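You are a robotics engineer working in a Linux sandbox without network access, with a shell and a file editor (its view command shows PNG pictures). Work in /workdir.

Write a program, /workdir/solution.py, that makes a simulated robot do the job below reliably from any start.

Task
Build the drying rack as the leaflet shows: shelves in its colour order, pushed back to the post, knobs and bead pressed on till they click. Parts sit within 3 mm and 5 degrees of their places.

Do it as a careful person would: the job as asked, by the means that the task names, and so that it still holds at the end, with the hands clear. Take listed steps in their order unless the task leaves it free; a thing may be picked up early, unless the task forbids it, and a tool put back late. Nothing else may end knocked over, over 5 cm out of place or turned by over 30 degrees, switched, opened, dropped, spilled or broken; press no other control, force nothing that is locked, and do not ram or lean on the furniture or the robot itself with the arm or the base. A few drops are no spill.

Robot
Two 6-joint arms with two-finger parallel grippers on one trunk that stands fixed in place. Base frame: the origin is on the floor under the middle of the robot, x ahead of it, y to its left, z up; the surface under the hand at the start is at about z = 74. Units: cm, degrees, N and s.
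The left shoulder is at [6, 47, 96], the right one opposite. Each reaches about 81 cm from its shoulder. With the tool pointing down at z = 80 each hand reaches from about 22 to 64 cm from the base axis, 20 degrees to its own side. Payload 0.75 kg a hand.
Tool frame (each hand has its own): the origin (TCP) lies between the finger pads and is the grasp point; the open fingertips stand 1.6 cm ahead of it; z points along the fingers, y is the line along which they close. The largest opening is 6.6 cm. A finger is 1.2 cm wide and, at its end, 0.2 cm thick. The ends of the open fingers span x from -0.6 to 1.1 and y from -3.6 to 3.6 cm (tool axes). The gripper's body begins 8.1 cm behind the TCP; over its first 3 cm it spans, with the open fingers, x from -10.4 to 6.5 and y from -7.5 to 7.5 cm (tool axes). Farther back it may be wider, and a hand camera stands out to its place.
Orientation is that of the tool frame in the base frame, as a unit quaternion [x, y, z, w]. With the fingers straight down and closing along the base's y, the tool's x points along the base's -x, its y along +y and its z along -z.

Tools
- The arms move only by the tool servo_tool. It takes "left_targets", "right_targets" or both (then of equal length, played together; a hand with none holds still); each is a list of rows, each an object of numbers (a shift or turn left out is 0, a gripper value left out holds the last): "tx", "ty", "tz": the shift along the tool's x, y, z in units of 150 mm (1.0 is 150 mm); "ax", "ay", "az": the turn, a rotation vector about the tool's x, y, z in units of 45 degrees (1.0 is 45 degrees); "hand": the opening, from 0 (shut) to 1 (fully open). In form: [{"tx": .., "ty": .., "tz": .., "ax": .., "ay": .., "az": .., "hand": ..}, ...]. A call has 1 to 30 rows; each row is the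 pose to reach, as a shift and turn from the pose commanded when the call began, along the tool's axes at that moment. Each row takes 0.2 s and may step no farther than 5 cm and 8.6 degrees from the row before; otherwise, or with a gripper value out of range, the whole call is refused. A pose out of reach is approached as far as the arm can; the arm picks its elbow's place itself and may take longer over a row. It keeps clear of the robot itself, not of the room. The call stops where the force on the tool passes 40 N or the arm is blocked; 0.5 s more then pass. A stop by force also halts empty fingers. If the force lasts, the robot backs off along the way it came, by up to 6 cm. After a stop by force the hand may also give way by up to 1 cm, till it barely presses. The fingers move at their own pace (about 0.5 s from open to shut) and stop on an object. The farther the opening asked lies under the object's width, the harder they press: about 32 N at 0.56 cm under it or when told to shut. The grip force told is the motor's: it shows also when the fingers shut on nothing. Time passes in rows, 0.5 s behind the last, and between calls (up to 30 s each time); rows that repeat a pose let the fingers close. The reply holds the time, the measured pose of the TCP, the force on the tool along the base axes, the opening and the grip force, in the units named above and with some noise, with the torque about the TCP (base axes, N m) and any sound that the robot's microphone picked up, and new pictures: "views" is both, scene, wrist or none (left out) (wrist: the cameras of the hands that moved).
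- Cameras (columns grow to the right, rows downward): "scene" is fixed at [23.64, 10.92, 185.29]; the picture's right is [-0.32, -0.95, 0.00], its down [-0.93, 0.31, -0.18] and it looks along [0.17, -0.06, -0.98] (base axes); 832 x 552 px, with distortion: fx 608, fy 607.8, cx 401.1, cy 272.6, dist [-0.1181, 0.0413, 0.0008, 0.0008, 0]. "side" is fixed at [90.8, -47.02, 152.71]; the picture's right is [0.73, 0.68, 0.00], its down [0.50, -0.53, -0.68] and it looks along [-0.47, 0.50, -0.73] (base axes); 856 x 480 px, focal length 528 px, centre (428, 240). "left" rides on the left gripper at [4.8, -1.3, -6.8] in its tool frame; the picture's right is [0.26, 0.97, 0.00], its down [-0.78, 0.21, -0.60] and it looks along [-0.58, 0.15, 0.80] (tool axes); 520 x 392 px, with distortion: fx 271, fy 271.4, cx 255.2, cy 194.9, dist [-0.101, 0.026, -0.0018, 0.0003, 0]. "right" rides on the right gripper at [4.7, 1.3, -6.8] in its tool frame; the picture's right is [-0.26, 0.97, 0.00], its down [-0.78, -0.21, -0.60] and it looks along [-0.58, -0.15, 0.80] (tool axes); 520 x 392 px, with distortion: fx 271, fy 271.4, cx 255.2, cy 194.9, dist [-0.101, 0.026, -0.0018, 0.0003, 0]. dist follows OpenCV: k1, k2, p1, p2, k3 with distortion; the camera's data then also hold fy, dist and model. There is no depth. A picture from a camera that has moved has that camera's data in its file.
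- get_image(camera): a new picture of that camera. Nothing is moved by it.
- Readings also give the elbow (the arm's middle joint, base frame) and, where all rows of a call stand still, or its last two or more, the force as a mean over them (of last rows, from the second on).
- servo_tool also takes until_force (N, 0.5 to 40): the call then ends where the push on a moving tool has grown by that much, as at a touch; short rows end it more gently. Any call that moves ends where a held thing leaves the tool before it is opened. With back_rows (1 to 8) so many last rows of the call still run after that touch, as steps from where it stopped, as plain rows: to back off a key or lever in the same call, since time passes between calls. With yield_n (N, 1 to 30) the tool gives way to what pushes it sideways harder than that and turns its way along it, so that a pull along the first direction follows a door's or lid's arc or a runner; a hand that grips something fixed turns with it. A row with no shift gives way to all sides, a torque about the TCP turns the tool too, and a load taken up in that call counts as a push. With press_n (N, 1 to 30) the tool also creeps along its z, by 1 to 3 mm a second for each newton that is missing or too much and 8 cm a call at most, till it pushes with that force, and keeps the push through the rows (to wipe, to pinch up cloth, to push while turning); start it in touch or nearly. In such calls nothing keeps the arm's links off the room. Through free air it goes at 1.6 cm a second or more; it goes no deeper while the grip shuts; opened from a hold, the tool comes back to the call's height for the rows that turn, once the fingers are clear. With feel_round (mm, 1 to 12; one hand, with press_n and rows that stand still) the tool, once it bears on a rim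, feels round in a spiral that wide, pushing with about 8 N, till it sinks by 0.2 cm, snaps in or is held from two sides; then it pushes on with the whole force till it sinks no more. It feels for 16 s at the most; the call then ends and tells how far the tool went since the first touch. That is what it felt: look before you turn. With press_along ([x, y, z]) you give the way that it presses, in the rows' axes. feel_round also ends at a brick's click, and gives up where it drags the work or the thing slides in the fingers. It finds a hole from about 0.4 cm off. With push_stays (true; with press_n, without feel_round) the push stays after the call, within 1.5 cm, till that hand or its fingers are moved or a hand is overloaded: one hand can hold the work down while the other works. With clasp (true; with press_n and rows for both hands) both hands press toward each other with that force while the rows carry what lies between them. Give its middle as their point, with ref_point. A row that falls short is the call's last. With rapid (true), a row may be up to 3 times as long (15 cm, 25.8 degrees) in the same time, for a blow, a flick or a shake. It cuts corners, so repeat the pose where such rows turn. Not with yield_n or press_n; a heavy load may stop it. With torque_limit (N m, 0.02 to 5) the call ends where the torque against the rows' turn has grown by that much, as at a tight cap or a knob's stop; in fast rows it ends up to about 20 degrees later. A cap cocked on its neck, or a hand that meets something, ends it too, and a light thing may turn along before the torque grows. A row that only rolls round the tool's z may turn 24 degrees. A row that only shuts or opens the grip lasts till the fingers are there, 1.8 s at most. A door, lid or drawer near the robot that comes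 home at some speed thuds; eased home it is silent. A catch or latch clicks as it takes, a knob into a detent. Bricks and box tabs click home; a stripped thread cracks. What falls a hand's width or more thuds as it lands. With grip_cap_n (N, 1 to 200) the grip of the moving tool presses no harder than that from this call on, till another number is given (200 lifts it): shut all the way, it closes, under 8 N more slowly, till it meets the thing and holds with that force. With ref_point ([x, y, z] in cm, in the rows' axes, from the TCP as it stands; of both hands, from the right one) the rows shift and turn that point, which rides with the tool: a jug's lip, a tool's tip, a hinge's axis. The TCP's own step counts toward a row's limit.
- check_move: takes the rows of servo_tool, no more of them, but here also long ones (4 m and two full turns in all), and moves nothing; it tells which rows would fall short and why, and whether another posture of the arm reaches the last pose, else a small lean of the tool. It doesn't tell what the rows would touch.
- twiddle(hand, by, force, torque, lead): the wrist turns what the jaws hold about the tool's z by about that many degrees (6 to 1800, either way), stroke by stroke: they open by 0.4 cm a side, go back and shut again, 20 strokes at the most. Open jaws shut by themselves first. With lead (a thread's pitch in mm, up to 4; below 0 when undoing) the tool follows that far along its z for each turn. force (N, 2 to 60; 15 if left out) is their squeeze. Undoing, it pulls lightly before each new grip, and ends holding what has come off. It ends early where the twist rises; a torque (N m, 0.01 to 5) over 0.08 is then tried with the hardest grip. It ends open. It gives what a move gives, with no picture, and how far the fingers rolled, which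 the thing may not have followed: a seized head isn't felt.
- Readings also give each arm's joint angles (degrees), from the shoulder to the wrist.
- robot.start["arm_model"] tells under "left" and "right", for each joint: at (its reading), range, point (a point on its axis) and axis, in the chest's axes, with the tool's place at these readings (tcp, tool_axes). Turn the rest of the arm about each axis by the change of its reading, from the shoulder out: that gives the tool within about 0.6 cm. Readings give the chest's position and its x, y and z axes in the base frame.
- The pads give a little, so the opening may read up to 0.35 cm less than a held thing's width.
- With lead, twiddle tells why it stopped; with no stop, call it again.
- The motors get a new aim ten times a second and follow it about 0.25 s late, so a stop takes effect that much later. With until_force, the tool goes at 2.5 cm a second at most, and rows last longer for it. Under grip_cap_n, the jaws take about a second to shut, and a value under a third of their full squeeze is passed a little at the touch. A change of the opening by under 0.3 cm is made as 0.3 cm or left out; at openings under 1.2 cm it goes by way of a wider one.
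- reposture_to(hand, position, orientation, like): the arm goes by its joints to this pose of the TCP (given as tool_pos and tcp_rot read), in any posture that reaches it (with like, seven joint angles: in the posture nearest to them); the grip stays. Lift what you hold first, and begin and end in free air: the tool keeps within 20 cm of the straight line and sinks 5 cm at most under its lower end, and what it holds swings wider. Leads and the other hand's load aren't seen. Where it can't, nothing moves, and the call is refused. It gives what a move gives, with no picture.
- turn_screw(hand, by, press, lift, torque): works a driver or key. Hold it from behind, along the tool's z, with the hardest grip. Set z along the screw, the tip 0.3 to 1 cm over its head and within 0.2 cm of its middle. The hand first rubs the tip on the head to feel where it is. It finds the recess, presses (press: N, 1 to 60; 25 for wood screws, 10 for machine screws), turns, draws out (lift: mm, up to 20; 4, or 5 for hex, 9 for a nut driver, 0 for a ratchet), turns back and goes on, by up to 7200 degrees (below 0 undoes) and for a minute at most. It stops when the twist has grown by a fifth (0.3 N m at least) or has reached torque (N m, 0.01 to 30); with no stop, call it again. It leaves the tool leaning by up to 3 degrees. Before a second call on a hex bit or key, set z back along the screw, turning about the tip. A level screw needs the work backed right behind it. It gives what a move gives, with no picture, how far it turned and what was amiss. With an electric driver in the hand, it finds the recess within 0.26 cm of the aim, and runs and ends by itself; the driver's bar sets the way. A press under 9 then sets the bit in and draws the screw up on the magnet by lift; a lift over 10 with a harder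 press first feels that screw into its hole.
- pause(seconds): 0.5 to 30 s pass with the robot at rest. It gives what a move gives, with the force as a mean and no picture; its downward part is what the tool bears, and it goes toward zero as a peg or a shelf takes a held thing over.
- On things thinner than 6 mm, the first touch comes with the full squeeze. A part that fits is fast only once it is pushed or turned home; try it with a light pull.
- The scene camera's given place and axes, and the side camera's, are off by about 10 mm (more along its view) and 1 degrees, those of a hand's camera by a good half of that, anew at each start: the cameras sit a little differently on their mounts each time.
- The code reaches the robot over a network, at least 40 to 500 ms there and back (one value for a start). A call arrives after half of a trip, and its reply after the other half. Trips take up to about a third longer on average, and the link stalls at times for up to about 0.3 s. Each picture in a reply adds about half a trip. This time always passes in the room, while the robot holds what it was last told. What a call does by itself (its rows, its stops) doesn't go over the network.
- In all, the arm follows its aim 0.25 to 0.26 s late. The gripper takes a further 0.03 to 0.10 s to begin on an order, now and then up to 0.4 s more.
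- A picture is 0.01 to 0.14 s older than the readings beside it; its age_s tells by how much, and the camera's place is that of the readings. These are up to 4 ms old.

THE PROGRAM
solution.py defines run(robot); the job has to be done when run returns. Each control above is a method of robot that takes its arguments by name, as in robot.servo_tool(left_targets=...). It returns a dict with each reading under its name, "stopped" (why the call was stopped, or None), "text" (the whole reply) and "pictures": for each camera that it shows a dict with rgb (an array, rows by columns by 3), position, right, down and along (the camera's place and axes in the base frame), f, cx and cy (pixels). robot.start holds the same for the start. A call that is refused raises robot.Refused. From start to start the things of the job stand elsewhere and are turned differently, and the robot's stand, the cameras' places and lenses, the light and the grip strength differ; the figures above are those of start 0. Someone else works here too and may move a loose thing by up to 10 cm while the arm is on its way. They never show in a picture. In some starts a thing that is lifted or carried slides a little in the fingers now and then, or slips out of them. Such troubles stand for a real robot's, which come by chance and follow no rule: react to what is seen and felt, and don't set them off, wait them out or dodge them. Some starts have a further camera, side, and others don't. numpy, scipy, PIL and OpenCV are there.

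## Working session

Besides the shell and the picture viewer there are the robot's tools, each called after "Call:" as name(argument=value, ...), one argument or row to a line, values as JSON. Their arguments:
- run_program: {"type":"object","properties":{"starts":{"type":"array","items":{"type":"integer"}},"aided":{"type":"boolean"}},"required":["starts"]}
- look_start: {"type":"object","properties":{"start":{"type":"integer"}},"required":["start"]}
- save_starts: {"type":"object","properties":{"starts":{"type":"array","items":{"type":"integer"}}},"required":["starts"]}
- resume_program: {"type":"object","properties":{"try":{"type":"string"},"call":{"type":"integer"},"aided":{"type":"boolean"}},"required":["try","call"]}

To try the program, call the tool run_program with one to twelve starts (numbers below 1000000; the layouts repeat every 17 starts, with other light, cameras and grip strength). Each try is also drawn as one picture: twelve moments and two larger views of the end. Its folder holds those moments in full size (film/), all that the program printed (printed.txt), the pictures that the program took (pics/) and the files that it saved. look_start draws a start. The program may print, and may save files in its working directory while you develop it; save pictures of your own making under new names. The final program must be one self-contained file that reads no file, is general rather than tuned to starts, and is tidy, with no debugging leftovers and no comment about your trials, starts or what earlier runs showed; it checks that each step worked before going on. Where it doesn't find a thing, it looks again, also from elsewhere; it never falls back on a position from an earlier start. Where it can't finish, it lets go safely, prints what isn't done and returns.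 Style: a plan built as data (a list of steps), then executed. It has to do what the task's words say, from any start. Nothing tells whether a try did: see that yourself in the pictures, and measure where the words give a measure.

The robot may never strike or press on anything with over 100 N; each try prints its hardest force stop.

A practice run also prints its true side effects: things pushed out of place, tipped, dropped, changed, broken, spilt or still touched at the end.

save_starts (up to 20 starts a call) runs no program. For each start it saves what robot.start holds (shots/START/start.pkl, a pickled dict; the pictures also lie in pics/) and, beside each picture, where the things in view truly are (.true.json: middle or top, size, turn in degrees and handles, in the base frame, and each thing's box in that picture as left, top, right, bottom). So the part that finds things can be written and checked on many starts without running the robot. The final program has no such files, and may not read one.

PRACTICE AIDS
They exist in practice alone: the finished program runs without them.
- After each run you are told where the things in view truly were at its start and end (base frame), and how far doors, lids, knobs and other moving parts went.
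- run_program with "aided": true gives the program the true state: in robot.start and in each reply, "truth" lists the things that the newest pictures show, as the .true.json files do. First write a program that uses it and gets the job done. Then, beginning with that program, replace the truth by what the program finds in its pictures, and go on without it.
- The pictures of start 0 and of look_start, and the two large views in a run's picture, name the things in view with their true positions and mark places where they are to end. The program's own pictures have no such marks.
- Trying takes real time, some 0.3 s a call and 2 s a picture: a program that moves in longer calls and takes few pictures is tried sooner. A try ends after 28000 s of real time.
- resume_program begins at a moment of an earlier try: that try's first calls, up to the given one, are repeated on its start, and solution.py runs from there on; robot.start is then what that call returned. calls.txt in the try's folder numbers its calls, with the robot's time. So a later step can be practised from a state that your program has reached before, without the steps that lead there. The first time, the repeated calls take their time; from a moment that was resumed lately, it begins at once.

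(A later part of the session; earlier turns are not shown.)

View /workdir/v/a.png

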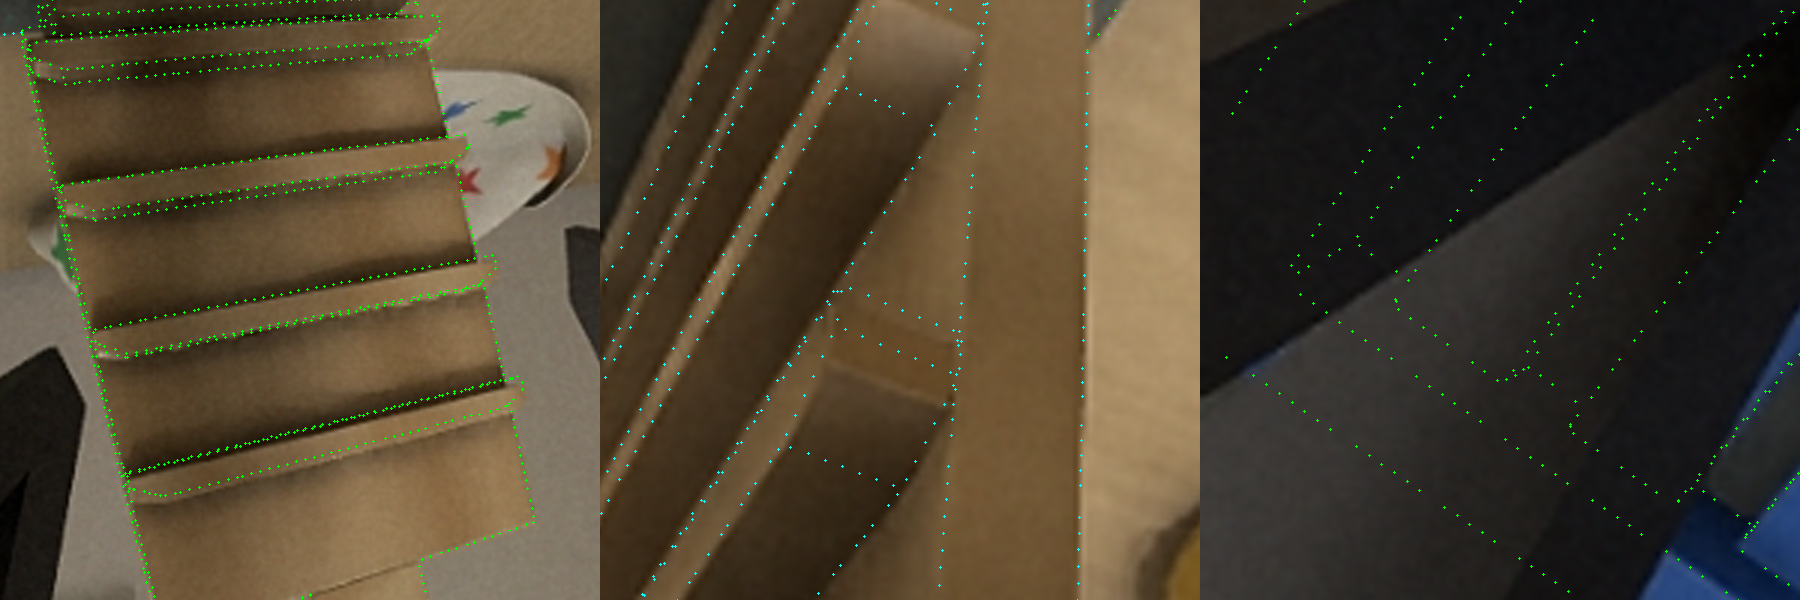

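```bash
cd /workdir && ls && ls src dev runs && wc -l src/* dev/*.py
```

```text
dev
pics
runs
shots
solution.py
src
start0
v
dev:
__pycache__
ba.pkl
ba.py
ba2.py
cad.py
cams.pkl
fing.pkl
fing.py
lib.py
mont.py
t1.py
t2.py
t3.py
t4.py
t5.py
t6.py
x2.py
x3.py
xbot.py

runs:
002_start15
003_start15
004_start15
004_start32
005_start1
005_start10
005_start2
005_start3
005_start4
005_start7

src:
_head.py
a_geom.py
b_shape.py
c_hand.py
d_view.py
    7 src/_head.py
  183 src/a_geom.py
  126 src/b_shape.py
   32 src/c_hand.py
  241 src/d_view.py
   41 dev/ba.py
   53 dev/ba2.py
   46 dev/cad.py
   71 dev/fing.py
    6 dev/lib.py
   14 dev/mont.py
   16 dev/t1.py
   12 dev/t2.py
   14 dev/t3.py
   18 dev/t4.py
   20 dev/t5.py
   10 dev/t6.py
   58 dev/x2.py
   11 dev/x3.py
   39 dev/xbot.py
 1018 total
```

```bash
cd /workdir && cat src/_head.py src/a_geom.py src/b_shape.py src/c_hand.py
```

```text
import math
from dataclasses import dataclass

import cv2
import numpy as np
from scipy.spatial import ConvexHull
from scipy.spatial.transform import Rotation
# ---------------------------------------------------------------- geometry
# Lengths are in cm, angles in radians; a pose is a 4 x 4 matrix.

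EX, EY, EZ = np.eye(3)
DEG = np.pi / 180


def unit(v):
    v = np.asarray(v, float)
    return v / np.linalg.norm(v, axis=-1, keepdims=True)


def norm(v):
    return float(np.linalg.norm(v))


def wrap(a):
    return (a + np.pi) % (2 * np.pi) - np.pi


def skew(v):
    return np.array([[0, -v[2], v[1]], [v[2], 0, -v[0]], [-v[1], v[0], 0.0]])


def rot(w):
    """Rotation matrix of a rotation vector."""
    return cv2.Rodrigues(np.asarray(w, float))[0]


def rotvec(R):
    return Rotation.from_matrix(R).as_rotvec()


def pose(p=(0, 0, 0), R=None):
    T = np.eye(4)
    T[:3, 3] = p
    if R is not None:
        T[:3, :3] = R
    return T


def shift(x=0.0, y=0.0, z=0.0):
    return pose((x, y, z))


def turn(axis, angle):
    return pose(R=rot(np.asarray(axis, float) * angle))


def inv(T):
    return pose(-T[:3, :3].T @ T[:3, 3], T[:3, :3].T)


def apply(T, points):
    return np.asarray(points, float) @ T[:3, :3].T + T[:3, 3]


def moved(T, d):
    """The pose shifted along the axes of the frame that it is given in."""
    return pose(T[:3, 3] + np.asarray(d, float), T[:3, :3])


def frame(p, z, y):
    """The pose at p whose z axis is z and whose y axis is nearest to y."""
    z = unit(z)
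    y = unit(np.asarray(y, float) - z * np.dot(y, z))
    return pose(p, np.c_[np.cross(y, z), y, z])


def flat(x, y, z, yaw):
    return pose((x, y, z), rot(EZ * yaw))


def yaw_of(T):
    return float(np.arctan2(T[1, 0], T[0, 0]))


def heading(angle):
    return np.array([np.cos(angle), np.sin(angle), 0.0])


def gap(A, B):
    """Distance and angle between two poses."""
    return norm(A[:3, 3] - B[:3, 3]), norm(rotvec(A[:3, :3].T @ B[:3, :3]))


def blend(A, B, t):
    """The pose a share t of the way from A to B."""
    R = A[:3, :3] @ rot(rotvec(A[:3, :3].T @ B[:3, :3]) * t)
    return pose(A[:3, 3] + (B[:3, 3] - A[:3, 3]) * t, R)


def nudge(T, d):
    """The pose shifted by d[:3] and turned about its own origin by d[3:]."""
    return pose(T[:3, 3] + d[:3], rot(d[3:]) @ T[:3, :3])


def offset(A, B):
    """The six numbers that nudge A to B."""
    return np.r_[B[:3, 3] - A[:3, 3], rotvec(B[:3, :3] @ A[:3, :3].T)]


# -------------------------------------------------------------- kinematics

SIDE = {"left": 1, "right": -1}
OTHER = {"left": "right", "right": "left"}
UPPER_ARM = np.array([6.0, 0.0, 30.0])
FOREARM = 30.0
HAND_LENGTH = 19.97
JOINT_LOW = np.array([-175, -104, 2, -175, -105, -175]) * DEG
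JOINT_HIGH = np.array([175, 70, 178, 175, 126, 175]) * DEG


def shoulder(hand):
    return np.array([6.0, 47.0 * SIDE[hand], 96.0])


def about_y(a):
    c, s = math.cos(a), math.sin(a)
    return np.array([[c, 0, s], [0, 1, 0], [-s, 0, c]])


def about_z(a):
    c, s = math.cos(a), math.sin(a)
    return np.array([[c, -s, 0], [s, c, 0], [0, 0, 1]])


def chain(hand, q):
    """Tool pose, and a point on and the direction of each joint's axis."""
    p0 = shoulder(hand)
    R0 = about_z(q[0])
    R1 = R0 @ about_y(q[1])
    elbow = p0 + R1 @ UPPER_ARM
    R2 = R1 @ about_y(q[2])
    wrist = elbow + R2[:, 2] * FOREARM
    R3 = R2 @ about_z(q[3])
    R5 = R3 @ about_y(q[4]) @ about_z(q[5])
    points = np.array([p0, p0, elbow, wrist, wrist, wrist])
    axes = np.array([EZ, R0[:, 1], R0[:, 1], R2[:, 2], R3[:, 1], R5[:, 2]])
    return pose(wrist + R5[:, 2] * HAND_LENGTH, R5), points, axes


def forward(hand, q):
    return chain(hand, q)[0]


def jacobian(hand, q):
    """Shift and turn of the tool for each joint's turn."""
    T, points, axes = chain(hand, q)
    return np.r_[np.cross(axes, T[:3, 3] - points).T, axes.T]


def inverse(hand, T, near=None):
    """Joint angles for a tool pose with the elbow up, or None if out of reach."""
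    w = T[:3, 3] - T[:3, 2] * HAND_LENGTH - shoulder(hand)
    upper, bend = math.hypot(UPPER_ARM[0], UPPER_ARM[2]), math.atan2(UPPER_ARM[0], UPPER_ARM[2])
    out = math.hypot(w[0], w[1])
    c = (out * out + w[2] * w[2] - upper * upper - FOREARM ** 2) / (2 * upper * FOREARM)
    if abs(c) > 1:
        return None
    knee = math.acos(c)
    lift = math.atan2(out, w[2]) - math.atan2(FOREARM * math.sin(knee), upper + FOREARM * c)
    q = np.array([math.atan2(w[1], w[0]), lift - bend, knee + bend, 0, 0, 0])
    W = (about_z(q[0]) @ about_y(q[1] + q[2])).T @ T[:3, :3]
    q[3] = math.atan2(W[1, 2], W[0, 2])
    q[4] = math.acos(min(1.0, max(-1.0, W[2, 2])))
    q[5] = math.atan2(W[2, 1], -W[2, 0])
    if near is not None:
        if abs(wrap(q[3] - near[3])) > np.pi / 2 and near[4] < 0.5:
            q[3:] = q[3] + np.pi, -q[4], q[5] + np.pi
        q[[3, 5]] = near[[3, 5]] + wrap(q[[3, 5]] - near[[3, 5]])
    return q


def joints_of(reply, hand):
    """The joint readings, with the same sense of turning for both arms."""
    a = np.array(reply[hand + "_joint angles"]) * DEG
    s = -SIDE[hand]
    return np.array([s * a[0], a[1], a[3], s * a[4], a[5], s * a[6]])


def tool_of(reply, hand):
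    return pose(reply[hand + "_tool_pos"], Rotation.from_quat(reply[hand + "_tcp_rot"]).as_matrix())
# ------------------------------------------------------------------ shapes

EDGE_STEP = 0.12


class Solid:
    """A convex body, given by its corners."""

    def __init__(self, corners, smooth=False):
        self.corners = np.asarray(corners, float)
        hull = ConvexHull(self.corners)
        planes = hull.equations[np.unique(hull.equations.round(4), axis=0, return_index=True)[1]]
        self.normals, self.offsets = planes[:, :3], planes[:, 3]
        self.centre = self.corners.mean(0)
        self.radius = np.linalg.norm(self.corners - self.centre, axis=1).max()
        self.smooth = smooth

    def depth(self, points):
        """How far points lie outside the nearest face plane; below 0 inside."""
        return (points @ self.normals.T + self.offsets).max(-1)

    def lines(self):
        """The pairs of corners that bound its sharp edges."""
        on = np.abs(self.corners @ self.normals.T + self.offsets) < 2e-3
        count = len(self.corners)
        for i in range(count if not self.smooth else 0):
            for j in range(i):
                shared = self.normals[on[i] & on[j]]
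                if len(shared) > 1 and (shared @ shared.T).min() < 0.9:
                    yield self.corners[i], self.corners[j]

    def blocks(self, eye, points, margin):
        """Which of the sight lines from the eye to the points pass through it."""
        at_eye = self.normals @ eye + self.offsets - margin
        rate = (points - eye) @ self.normals.T
        rate = np.where(np.abs(rate) < 1e-9, 1e-9, rate)
        t = -at_eye / rate
        enter = np.where(rate < 0, t, 0).max(1)
        leave = np.where(rate > 0, t, 1).min(1)
        return np.maximum(enter, 0) < np.minimum(leave, 1)


def box(x0, x1, y0, y1, z0, z1):
    return Solid([(x, y, z) for x in (x0, x1) for y in (y0, y1) for z in (z0, z1)])


def drum(radius, z0, z1, x=0.0, y=0.0):
    """A cylinder along z."""
    a = np.arange(12) * np.pi / 6
    solid = Solid([(x + radius * np.cos(t), y + radius * np.sin(t), z) for t in a for z in (z0, z1)], True)
    solid.drum = (radius, z0, z1, x, y)
    return solid


class Shape:
    """A rigid thing: its convex bodies, and points along the edges that pictures show."""

    def __init__(self, solids, rims=(), lines=(), blank=(), bevel=0.0):
        self.solids = list(solids) + list(blank)
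        points, tangents = [], []
        for a, b in [line for s in solids for line in s.lines()]:
            p, t = self.spread(a, b)
            keep = self.is_edge(p, t[0])
            points.append(p[keep])
            tangents.append(t[keep])
        for a, b in lines:
            p, t = self.spread(np.array(a, float), np.array(b, float))
            points.append(p)
            tangents.append(t)
        self.drums = [s.drum for s in solids if s.smooth]
        ends = [((x, y, z + way * bevel * 0.3), EZ, r - bevel * 0.3)
                for r, z0, z1, x, y in self.drums for z, way in ((z0, 1), (z1, -1))]
        for centre, axis, radius in list(rims) + ends:
            u = unit(np.cross(axis, EY))
            v = np.cross(axis, u)
            a = np.linspace(0, 2 * np.pi, int(2 * np.pi * radius / EDGE_STEP * 1.5 + 0.37), endpoint=False)[:, None]
            points.append(np.add(centre, radius * (np.cos(a) * u + np.sin(a) * v)))
            tangents.append(np.cos(a) * v - np.sin(a) * u)
        self.points, self.tangents = np.concatenate(points), np.concatenate(tangents)
        self.corners = np.concatenate([s.corners for s in self.solids])
        self.centre = (self.corners.min(0) + self.corners.max(0)) / 2
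        self.radius = np.linalg.norm(self.corners - self.centre, axis=1).max()
        self.slack = 0.025 + bevel * 0.5

    @staticmethod
    def spread(a, b):
        n = max(1, int(norm(b - a) / EDGE_STEP + 0.37))
        return a + (b - a) * ((np.arange(n) + 0.5) / n)[:, None], np.tile(unit(b - a), (n, 1))

    def is_edge(self, points, tangent):
        """False where a line lies inside the thing or within one of its faces."""
        u = unit(np.cross(tangent, [0.31, 0.53, 0.79]))
        a = (np.arange(16) * np.pi / 8)[:, None]
        ring = points[:, None] + 0.03 * (np.cos(a) * u + np.sin(a) * np.cross(tangent, u))
        inside = (self.depth(ring) < 3e-3).sum(1)
        return (inside < 8) | ((inside > 10) & (inside < 16))

    def depth(self, points):
        return np.min([s.depth(points) for s in self.solids], axis=0)

    def outline(self, eye):
        """Edge points and their tangents, with the flanks of cylinders as the eye sees them."""
        points, tangents = [self.points], [self.tangents]
        for r, z0, z1, x, y in self.drums:
            d = eye[:2] - (x, y)
            if norm(d) > r * 1.05:
                for way in (-1, 1):
                    a = math.atan2(d[1], d[0]) + way * math.acos(r / norm(d))
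                    foot = np.array([x, y, 0]) + r * heading(a)
                    p, t = self.spread(foot + EZ * z0, foot + EZ * z1)
                    points.append(p)
                    tangents.append(t)
        return np.concatenate(points), np.concatenate(tangents)

    def hides(self, eye, points, margin):
        """Which points it hides from the eye, all in its own frame."""
        hidden = np.zeros(len(points), bool)
        way = points - eye
        length = np.linalg.norm(way, axis=1)
        for s in self.solids:
            along = np.clip(way @ (s.centre - eye) / length, 0, length)
            near = np.linalg.norm(eye + way * (along / length)[:, None] - s.centre, axis=1) < s.radius + margin + 0.1
            near &= ~hidden
            if near.any():
                hidden[near] = s.blocks(eye, points[near], margin)
        return hidden
# ---------------------------------------------------------------- the hand

OPEN = 6.6
TIP = 1.6
CAMERA_MOUNT = {
    "left": pose([4.77, -1.27, -6.85], rot(np.array([-31.0, -23.97, 72.43]) * DEG)),
    "right": pose([4.79, 1.18, -6.88], rot(np.array([-25.55, -33.43, 100.75]) * DEG)),
}


def finger_point(way, back, edge, outer=0):
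    """A point of a shut finger, so far back from its tip, on its -x (0) or +x (1) edge."""
    x = (-0.11 - 0.365 * back, 0.87 + 0.198 * back)[edge]
    return x, way * (0.102 * back + outer * (0.2 + 0.336 * back)), TIP - back


def finger_shape(way):
    wedge = Solid([finger_point(way, b, e, o) for b in (0, 8) for e in (0, 1) for o in (0, 1)], True)
    knuckle = Solid([(x, way * y, z) for x, z in ((1.6, -2.7), (2.3, -3.3), (2.65, -4.2), (2.65, -7), (0, -7))
                     for y in (0.6, 3.0)], True)
    shape = Shape([], lines=[(finger_point(way, 0.15, 0), finger_point(way, 5, 0)),
                             (finger_point(way, 0.15, 1, 1), finger_point(way, 3, 1, 1))]
                  + [(finger_point(way, 0, 0), finger_point(way, 0, 1))] * 2, blank=[wedge, knuckle])
    return shape


FINGERS = {way: finger_shape(way) for way in (-1, 1)}


def finger_screens(mount, opening):
    """The fingers as they stand before a hand's camera."""
    return [(FINGERS[way], inv(mount) @ shift(y=way * opening / 2), 0.12) for way in (-1, 1)]
```

```bash
cd /workdir && cat src/d_view.py dev/lib.py dev/cad.py
```

```text
# ---------------------------------------------------------------- pictures


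def camera_pose(picture):
    R = np.c_[picture["right"], picture["down"], picture["along"]]
    u, _, vt = np.linalg.svd(R)
    return pose(picture["position"], u @ vt)


def sample(image, uv):
    """Bilinear samples of an image at an array of pixel positions."""
    shape = uv.shape[:-1]
    uv = uv.reshape(shape[0], -1, 2).astype(np.float32)
    out = cv2.remap(image, uv, None, cv2.INTER_LINEAR, borderMode=cv2.BORDER_REPLICATE)
    return out.reshape(shape + image.shape[2:])


class View:
    """One picture: its lens, and how well lines at given places fit its edges."""

    BINS = 8

    def __init__(self, picture):
        self.rgb = np.asarray(picture["rgb"])
        self.size = np.array(self.rgb.shape[1::-1])
        self.focal = np.array([picture["f"], picture.get("fy", picture["f"])])
        self.middle = np.array([picture["cx"], picture["cy"]]) + PIXEL_ORIGIN
        self.dist = np.array(picture.get("dist", np.zeros(5)), float)
        image = cv2.GaussianBlur(self.rgb.astype(np.float32), (0, 0), 0.7)
        self.image = image
        level = cv2.GaussianBlur(image.mean(2), (0, 0), 2.5)[..., None] + 25
        mix = np.array([[1, 1, 1], [2.4, -2.4, 0], [1.1, 1.1, -2.2]], np.float32) / 3
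        colour = image @ mix.T
        self.slope = np.dstack([cv2.Scharr(colour, -1, 1, 0) / 32, cv2.Scharr(colour, -1, 0, 1) / 32])
        self.level = level[..., 0]
        self.maps = {}

    def project(self, P):
        """Pixels of points in the camera's frame."""
        k1, k2, p1, p2, k3 = self.dist
        z = np.maximum(P[..., 2], 0.05)
        x, y = P[..., 0] / z, P[..., 1] / z
        r2 = np.minimum(x * x + y * y, 4.0)
        k = 1 + r2 * (k1 + r2 * (k2 + r2 * k3))
        return np.stack([x * k + 2 * p1 * x * y + p2 * (r2 + 2 * x * x),
                         y * k + p1 * (r2 + 2 * y * y) + 2 * p2 * x * y], -1) * self.focal + self.middle

    def rays(self, uv):
        """Directions in the camera's frame of pixels, scaled to a depth of 1."""
        uv = np.asarray(uv, float)
        P = np.ones(uv.shape[:-1] + (3,))
        P[..., :2] = (uv - self.middle) / self.focal
        for _ in range(8):
            P[..., :2] += (uv - self.project(P)) / self.focal
        return P

    def shows(self, P, border=3):
        uv = self.project(P)
        return (P[..., 2] > 1) & (uv > border).all(-1) & (uv < self.size - 1 - border).all(-1)

    def lines(self, P, tangents, pivot):
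        """Pixels and normals of edge points, and how they move as their body is nudged about a pivot."""
        uv = self.project(P)
        D = np.stack([self.project(P + e * 1e-3) - uv for e in np.eye(3)], -1) * 1e3
        along = np.einsum("nij,nj->ni", D, tangents)
        normal = np.c_[-along[:, 1], along[:, 0]] / (np.linalg.norm(along, axis=1)[:, None] + 1e-9)
        J = np.concatenate([D, np.cross((P - pivot)[:, None], D)], 2)
        return uv, normal, J, np.linalg.norm(along, axis=1)

    def edge_map(self, blur):
        """For each direction, how near each pixel is to an edge that runs that way."""
        if blur not in self.maps:
            gx, gy = self.slope[..., :3], self.slope[..., 3:]
            xx, xy, yy = [np.einsum("ijk,ijk->ij", a, b) for a, b in ((gx, gx), (gx, gy), (gy, gy))]
            size = cv2.sqrt(xx + yy) / self.level
            size = size * size / (size * size + WEAK_EDGE ** 2 * 2)
            angle = cv2.phase(xx - yy, 2 * xy)
            grow = cv2.getStructuringElement(cv2.MORPH_ELLIPSE, (2 * blur - 1, 2 * blur - 1))
            maps = []
            for k in range(self.BINS):
                m = size * np.maximum(np.cos(angle - np.float32(2 * np.pi * k / self.BINS)), 0) ** 2
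                maps.append(cv2.GaussianBlur(cv2.dilate(m, grow), (0, 0), blur * 0.6))
            self.maps[blur] = np.array(maps)
        return self.maps[blur]

    def crossings(self, uv, normal, reach):
        """The edges met along each normal: their distances and strengths (0 to 1)."""
        steps = np.arange(-reach - 1, reach + 2)
        tangent = np.c_[normal[:, 1], -normal[:, 0]]
        grid = uv[:, None] + steps[None, :, None] * normal[:, None]
        slope = sum(sample(self.slope, grid + k * tangent[:, None]) for k in (-1.2, 0, 1.2)) / 3
        across = np.linalg.norm(slope[..., :3] * normal[:, None, :1] + slope[..., 3:] * normal[:, None, 1:], axis=2)
        along = np.linalg.norm(slope[..., :3] * tangent[:, None, :1] + slope[..., 3:] * tangent[:, None, 1:], axis=2)
        a, b, c = across[:, :-2], across[:, 1:-1], across[:, 2:]
        peak = (b > a) & (b >= c)
        place = steps[1:-1] + np.where(peak, 0.5 * (a - c) / np.minimum(a - 2 * b + c, -1e-6), 0)
        size = np.maximum(b - 1.5 * along[:, 1:-1], 0) / sample(self.level, grid[:, 1:-1])
        strength = np.where(peak, size ** 2 / (size ** 2 + WEAK_EDGE ** 2), 0)
        best = np.argsort(-strength, axis=1)[:, :5]
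        return np.take_along_axis(place, best, 1), np.take_along_axis(strength, best, 1)


PIXEL_ORIGIN = 0.0
WEAK_EDGE = 0.016


def visible_edges(view, shape, T, screens, spacing=4.0, limit=420):
    """The edge points of a shape at pose T (camera frame) that nothing hides, thinned out evenly.

    screens lists (shape, pose in the camera's frame, margin) of what may stand before it.
    """
    eye = inv(T)[:3, 3]
    points, tangents = shape.outline(eye)
    P = apply(T, points)
    index = np.flatnonzero(view.shows(P))
    if len(index):
        pixels = np.linalg.norm(view.project(P[index] + tangents[index] @ T[:3, :3].T * EDGE_STEP)
                                - view.project(P[index]), axis=1)
        run = np.cumsum(pixels)
        spacing = max(spacing, run[-1] / (limit * 2.2))
        index = index[np.diff(np.floor(run / spacing), prepend=-1) > 0]
        index = index[~shape.hides(eye, points[index], -shape.slack)]
    for other, place, margin in screens:
        if len(index):
            back = inv(place)
            index = index[~other.hides(back[:3, 3], apply(back, P[index]), margin)]
    return points[index], tangents[index], index


@dataclass
class Match:
    """A shape fitted to a picture."""
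    pose: np.ndarray
    information: np.ndarray
    support: float
    count: int
    cost: float


def refine(view, points, tangents, T, prior, weight, widths):
    """Pull edge points onto the picture's edges; weight is the inverse covariance about the prior pose."""
    for width in widths:
        uv, normal, J, _ = view.lines(apply(T, points), tangents @ T[:3, :3].T, T[:3, 3])
        J = np.einsum("ni,nij->nj", normal, J)
        place, strength = view.crossings(uv, normal, int(2.5 * width + 1.5))
        start, d = offset(prior, T), np.zeros(6)
        noise = (0.3 ** 2 + 0.2 * width ** 2) * max(1.0, len(points) / 25)
        for _ in range(4):
            near = strength * np.exp(-0.5 * ((place - (J @ d)[:, None]) / width) ** 2)
            share = near / (near.sum(1, keepdims=True) + 0.25)
            H = (J * share.sum(1)[:, None]).T @ J / noise
            d = np.linalg.solve(H + weight, J.T @ (share * place).sum(1) / noise - weight @ start)
        T = nudge(T, d)
    d = offset(prior, T)
    return Match(T, H, float(near.max(1).mean()), len(points), float(d @ weight @ d))


def fit_shape(view, shape, prior, cov, screens=(), tries=5):
    """The pose of a shape in the camera's frame that fits the picture best, near a prior pose."""
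    points, tangents, _ = visible_edges(view, shape, prior, screens)
    if len(points) < 12:
        return None
    weight = np.linalg.inv(cov)
    starts = search_poses(view, points, tangents, prior, cov, tries)
    found = [refine(view, points, tangents, T, prior, weight, (2.5, 1.6, 1.0)) for T in starts]
    best = max(found, key=lambda m: m.support - 0.004 * m.cost)
    points, tangents, _ = visible_edges(view, shape, best.pose, screens, 3.0)
    if len(points) < 12:
        return None
    return refine(view, points, tangents, best.pose, prior, weight, (1.2, 0.8, 0.8))


def search_poses(view, points, tangents, prior, cov, keep):
    """A random search, ever narrower, for poses whose edges lie on the picture's."""
    rng = np.random.default_rng(1)
    pick = np.linspace(0, len(points) - 1, min(len(points), 130)).astype(int)
    P, tangents = apply(prior, points[pick]), tangents[pick] @ prior[:3, :3].T
    uv, normal, J, _ = view.lines(P, tangents, prior[:3, 3])
    root = np.linalg.cholesky(cov)
    _, spread, modes = np.linalg.svd(np.einsum("ni,nij->nj", normal, J) @ root / np.sqrt(len(P)), full_matrices=False)
    if spread[0] < 1.2:
        return [prior]
    modes = root @ modes.T
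    bins = np.round(np.arctan2(normal[:, 1], normal[:, 0]) / np.pi * view.BINS).astype(int) % view.BINS
    J = (J @ modes).reshape(-1, 6).astype(np.float32)

    def score(z, blur):
        at = uv + (z.astype(np.float32) @ J.T).reshape(len(z), -1, 2)
        u, v = np.clip(np.round(at), 0, view.size - 1).astype(int).transpose(2, 0, 1)
        return view.edge_map(blur)[bins, v, u].mean(1) - 0.004 * (z * z).sum(1)

    def best_apart(z, value, count, apart):
        chosen = []
        for i in np.argsort(-value)[:400]:
            if len(chosen) < count and all(norm((z[i] - c) * spread) > apart for c in chosen):
                chosen.append(z[i])
        return np.array(chosen)

    count = int(np.clip(60 * np.prod(np.maximum(spread / 2.5, 1)), 300, 9000))
    z = rng.normal(size=(count, 6)) * np.where(spread > 1, 1.3, 0)
    for blur, count, step in ((4, 4 * keep, 2.2), (2, 2 * keep, 1.0)) if spread[0] > 4 else ((2, 2 * keep, 1.0),):
        z = best_apart(z, score(z, blur), count, blur * 0.8)
        for _ in range(3):
            near = z[:, None] + rng.normal(size=(len(z), 30, 6)) * np.minimum(step / spread, 0.6)
            near[:, 0] = z
            z = near[np.arange(len(z)), score(near.reshape(-1, 6), blur).reshape(len(z), -1).argmax(1)]
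    return [prior] + [nudge(prior, modes @ c) for c in best_apart(z, score(z, 2), keep, 1.5)]


def find_mount(hand, shots):
    """Where a hand's camera truly sits, from its fingers in pictures given as (view, opening)."""
    nominal = inv(CAMERA_MOUNT[hand])
    lever = np.eye(6)
    lever[:3, 3:] = -skew(nominal[:3, 3])
    cov = lever @ np.diag([0.5, 0.5, 0.6] + [0.35 * DEG] * 3) ** 2 @ lever.T
    weight = np.linalg.inv(cov)
    sets = []
    for view, opening in shots:
        points = np.concatenate([FINGERS[w].points + EY * w * opening / 2 for w in (-1, 1)])
        tangents = np.concatenate([FINGERS[w].tangents for w in (-1, 1)])
        keep = view.shows(apply(nominal, points), 12)
        sets.append((view, points[keep], tangents[keep]))
    view, points, tangents = sets[0]
    starts = search_poses(view, points, tangents, nominal, cov, 10)
    found = [refine(view, points, tangents, T, nominal, weight, (3, 2, 1.2, 0.8)) for T in starts]

    def worth(m):
        uv, normal, _, _ = view.lines(apply(m.pose, points), tangents @ m.pose[:3, :3].T, m.pose[:3, 3])
        sides = [sample(view.image, (uv + k * normal)[None])[0].max(1) for k in (-3, 3)]
        return m.support - 0.004 * m.cost - np.mean(np.minimum(*sides) > 80)

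    best = max(found, key=worth)
    T = best.pose
    for _ in range(2):
        total, pull = weight.copy(), weight @ offset(T, nominal)
        for view, points, tangents in sets:
            m = refine(view, points, tangents, T, T, weight, (1.5, 0.8, 0.8))
            total += m.information
            pull += (m.information + weight) @ offset(T, m.pose)
        T = nudge(T, np.linalg.solve(total, pull))
    return inv(T), best.support
import glob,os
_here='/workdir/src'
for _f in ['_head.py']+sorted(os.path.basename(f) for f in glob.glob(_here+'/[a-y]_*.py')):
    exec(compile(open(_here+'/'+_f).read(),_here+'/'+_f,'exec'),globals())
import pickle,json,sys,time
np.set_printoptions(precision=2,suppress=True,linewidth=200)
from lib import *
D={'slot_x': 6.09, 'slot_w': 0.96, 'slot_l': 6.07, 'slot_y': -0.8, 'hole_y': 5.63, 'hole_r': 0.61, 'base_x': 8.79, 'base_y': 7.6, 'base_h': 2.0, 'p_t': 0.86, 'p_w': 10.99, 'p_h': 15.0, 'p_ten': 1.7, 'p_tw': 6.0, 'ear_w': 3.17, 'ear_h': 5.0, 'eh_z': 3.27, 'eh_r': 0.57, 'rail_d': 0.82, 'rail_t': 0.6, 'rail_z': 1.4, 'rail_p': 3.24, 'rail_l': 10.97, 'ear_c': 0.25, 's_w': 11.13, 's_l': 11.5, 's_h': 0.83, 's_b': 0.97, 's_e': 0.94, 'sl_w': 1.08, 'sl_p': 1.71, 'sl_z0': 0.0, 'sl_z1': 0.34, 't_w': 3.38, 't_l': 4.58, 't_z0': 0.0, 't_z1': 0.82, 't_r': 0.75, 'peg_y': 3.09, 'peg_r': 0.39, 'peg_z': 1.78, 'y_l': 16.08, 'y_w': 5.22, 'y_h': 0.86, 'ys_x': 6.14, 'ys_w': 1.0, 'ys_l': 3.29, 'r_r': 0.46, 'r_l': 14.7, 'r_hr': 1.05, 'r_hl': 1.71, 'r_tr': 0.37, 'r_tl': 1.0, 'post_r': 0.59, 'post_l': 14.97, 'k_r': 1.03, 'k_h': 1.81, 'b_r': 1.09, 'b_h': 2.02, 'b_hole': 0.49, 'm_x': 15.04, 'm_y': 16.54, 'm_h': 0.6, 'blk': 1.5, 'blk_h': 1.38, 'hold_w': 4.82, 'hold_t': 0.86, 'hold_h': 1.7, 'ear_cz': 0.3, 'rc_l': 0.8, 'rc_z': 0.3, 's_c': 0.3, 's_cl': 0.5}
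def build(name,D):
    globals().update(D)
    if name=='base':
        a,b=slot_x-slot_w/2,slot_x+slot_w/2; y0,y1=slot_y-slot_l/2,slot_y+slot_l/2
        return Shape([box(-base_x,base_x,-base_y,y0,-base_h,0),box(-base_x,base_x,y1,base_y,-base_h,0),box(-a,a,y0,y1,-base_h,0),box(b,base_x,y0,y1,-base_h,0),box(-base_x,-b,y0,y1,-base_h,0)],rims=[((0,hole_y,0),EZ,hole_r)])
    if name=='panel':
        t=p_t/2
        S=[box(-t,t,-p_w/2,p_w/2,0,p_h),box(-t,t,-p_tw/2,p_tw/2,-p_ten,0),Solid([(a*(t-c),b*(ear_w/2-c),z) for a in(-1,1) for b in(-1,1) for c,z in((0,p_h),(0,p_h+ear_h-ear_cz),(ear_c,p_h+ear_h))])]
        S+=[Solid([(x,b*(rail_l/2-dy),rail_z+k*rail_p-dz) for x in(t,t+rail_d) for b in(-1,1) for dy,dz in((0,rail_t),(0,rc_z),(rc_l,0))]) for k in range(4)]
        return Shape(S,rims=[((x,0,p_h+eh_z),EX,eh_r) for x in(-t,t)])
    if name=='shelf':
        w,l=s_w/2,s_l/2
        S=[box(-w,w,-l,-l+s_e,0,s_h),Solid([(a*(w-dx),l-dy,z) for a in(-1,1) for z in(0,s_h) for dx,dy in((0,s_e),(0,s_cl),(s_c,0))]),box(-w,-w+s_b,-l+s_e,l-s_e,0,s_h),box(w-s_b,w,-l+s_e,l-s_e,0,s_h)]
        S+=[box(k*sl_p-sl_w/2,k*sl_p+sl_w/2,-l+s_e,l-s_e,sl_z0,sl_z1) for k in range(-2,3)]
        e=-l-t_l
        out=[(t_w/2,-l)]+[(t_w/2-t_r+t_r*np.cos(a),e+t_r-t_r*np.sin(a)) for a in np.arange(4)*np.pi/6]
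        S+=[Solid([(s*x,y,z) for x,y in out for s in(-1,1) for z in(t_z0,t_z1)]),drum(peg_r,t_z1,peg_z,0,-l-peg_y)]
        return Shape(S)
    if name=='yoke':
        a,b=ys_x-ys_w/2,ys_x+ys_w/2; l,w,s=y_l/2,y_w/2,ys_l/2
        return Shape([box(-l,l,-w,-s,0,y_h),box(-l,l,s,w,0,y_h),box(-a,a,-s,s,0,y_h),box(b,l,-s,s,0,y_h),box(-l,-b,-s,s,0,y_h)])
    if name=='rod': return Shape([drum(r_hr,-r_hl,0),drum(r_r,0,r_l-r_tl),drum(r_tr,r_l-r_tl,r_l)],bevel=0.1)
    if name=='post': return Shape([drum(post_r,0,post_l)],bevel=0.1)
    if name=='knob': return Shape([drum(k_r,-k_h/2,k_h/2)],bevel=0.2)
    if name=='bead': return Shape([drum(b_r,-b_h/2,b_h/2)],rims=[((0,0,-b_h/2),EZ,b_hole)],bevel=0.2)
    if name=='mat': return Shape([box(-m_x,m_x,-m_y,m_y,0,m_h)])
    if name=='block': return Shape([box(-blk,blk,-blk,blk,0,blk_h)])
    if name=='holder':
        t=p_t/2+0.05
        return Shape([box(t,t+hold_t,-hold_w,hold_w,0,hold_h),box(-t-hold_t,-t,-hold_w,hold_w,0,hold_h)])
def draw(view,items,sc=2,roi=None,screens=()):
    """items: (shape, pose in camera frame)"""
    im=cv2.resize(view.rgb[...,::-1],None,fx=sc,fy=sc,interpolation=cv2.INTER_CUBIC)
    for i,(s,T) in enumerate(items):
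        p,t,_=visible_edges(view,s,T,[(a,b,-0.03) for j,(a,b) in enumerate(items) if j!=i]+list(screens),3.0,3000)
        for u,v in (view.project(apply(T,p))+0.5)*sc-0.5: cv2.circle(im,(int(round(u)),int(round(v))),0 if sc<3 else 1,(0,255,0) if i%2==0 else (255,255,0),-1)
    if roi: im=im[roi[1]*sc:roi[3]*sc,roi[0]*sc:roi[2]*sc]
    return im
# start 15
W15=[('base',flat(49.6,-3.4,76,-90*DEG)),('panel',flat(49,38.5,74.6+1.7,-90*DEG)),('panel',flat(49,-44.5,74.6+1.7,90*DEG)),
 ('post',flat(45.5,14.5,74.6,0)),('yoke',flat(51.8,-30,75.6,-90*DEG)),('rod',frame([52.1,22.9+8.2-1.7,76.1],-EY,EZ)),
 ('shelf',flat(34.45,18.7,74.6,-90*DEG)),('shelf',flat(34.45,-39.3,74.6,-90*DEG)),('shelf',flat(34.45,-24.7,74.6,-90*DEG)),
 ('bead',frame([45.1,-20.5,75.7],-EY,EZ)),('knob',flat(46.1,18.3,75.5,0)),('knob',flat(34.8,-13,74.9,0)),('knob',flat(58.1,26.2,74.9,0)),('knob',flat(45,-36,75.5,0)),
 ('mat',flat(39,26,74,-90*DEG)),('mat',flat(39,-32,74,-90*DEG)),('block',flat(45.5,14.5,74.6,0)),('holder',flat(49,38.5,74.6,-90*DEG)),('holder',flat(49,-44.5,74.6,-90*DEG))]
```

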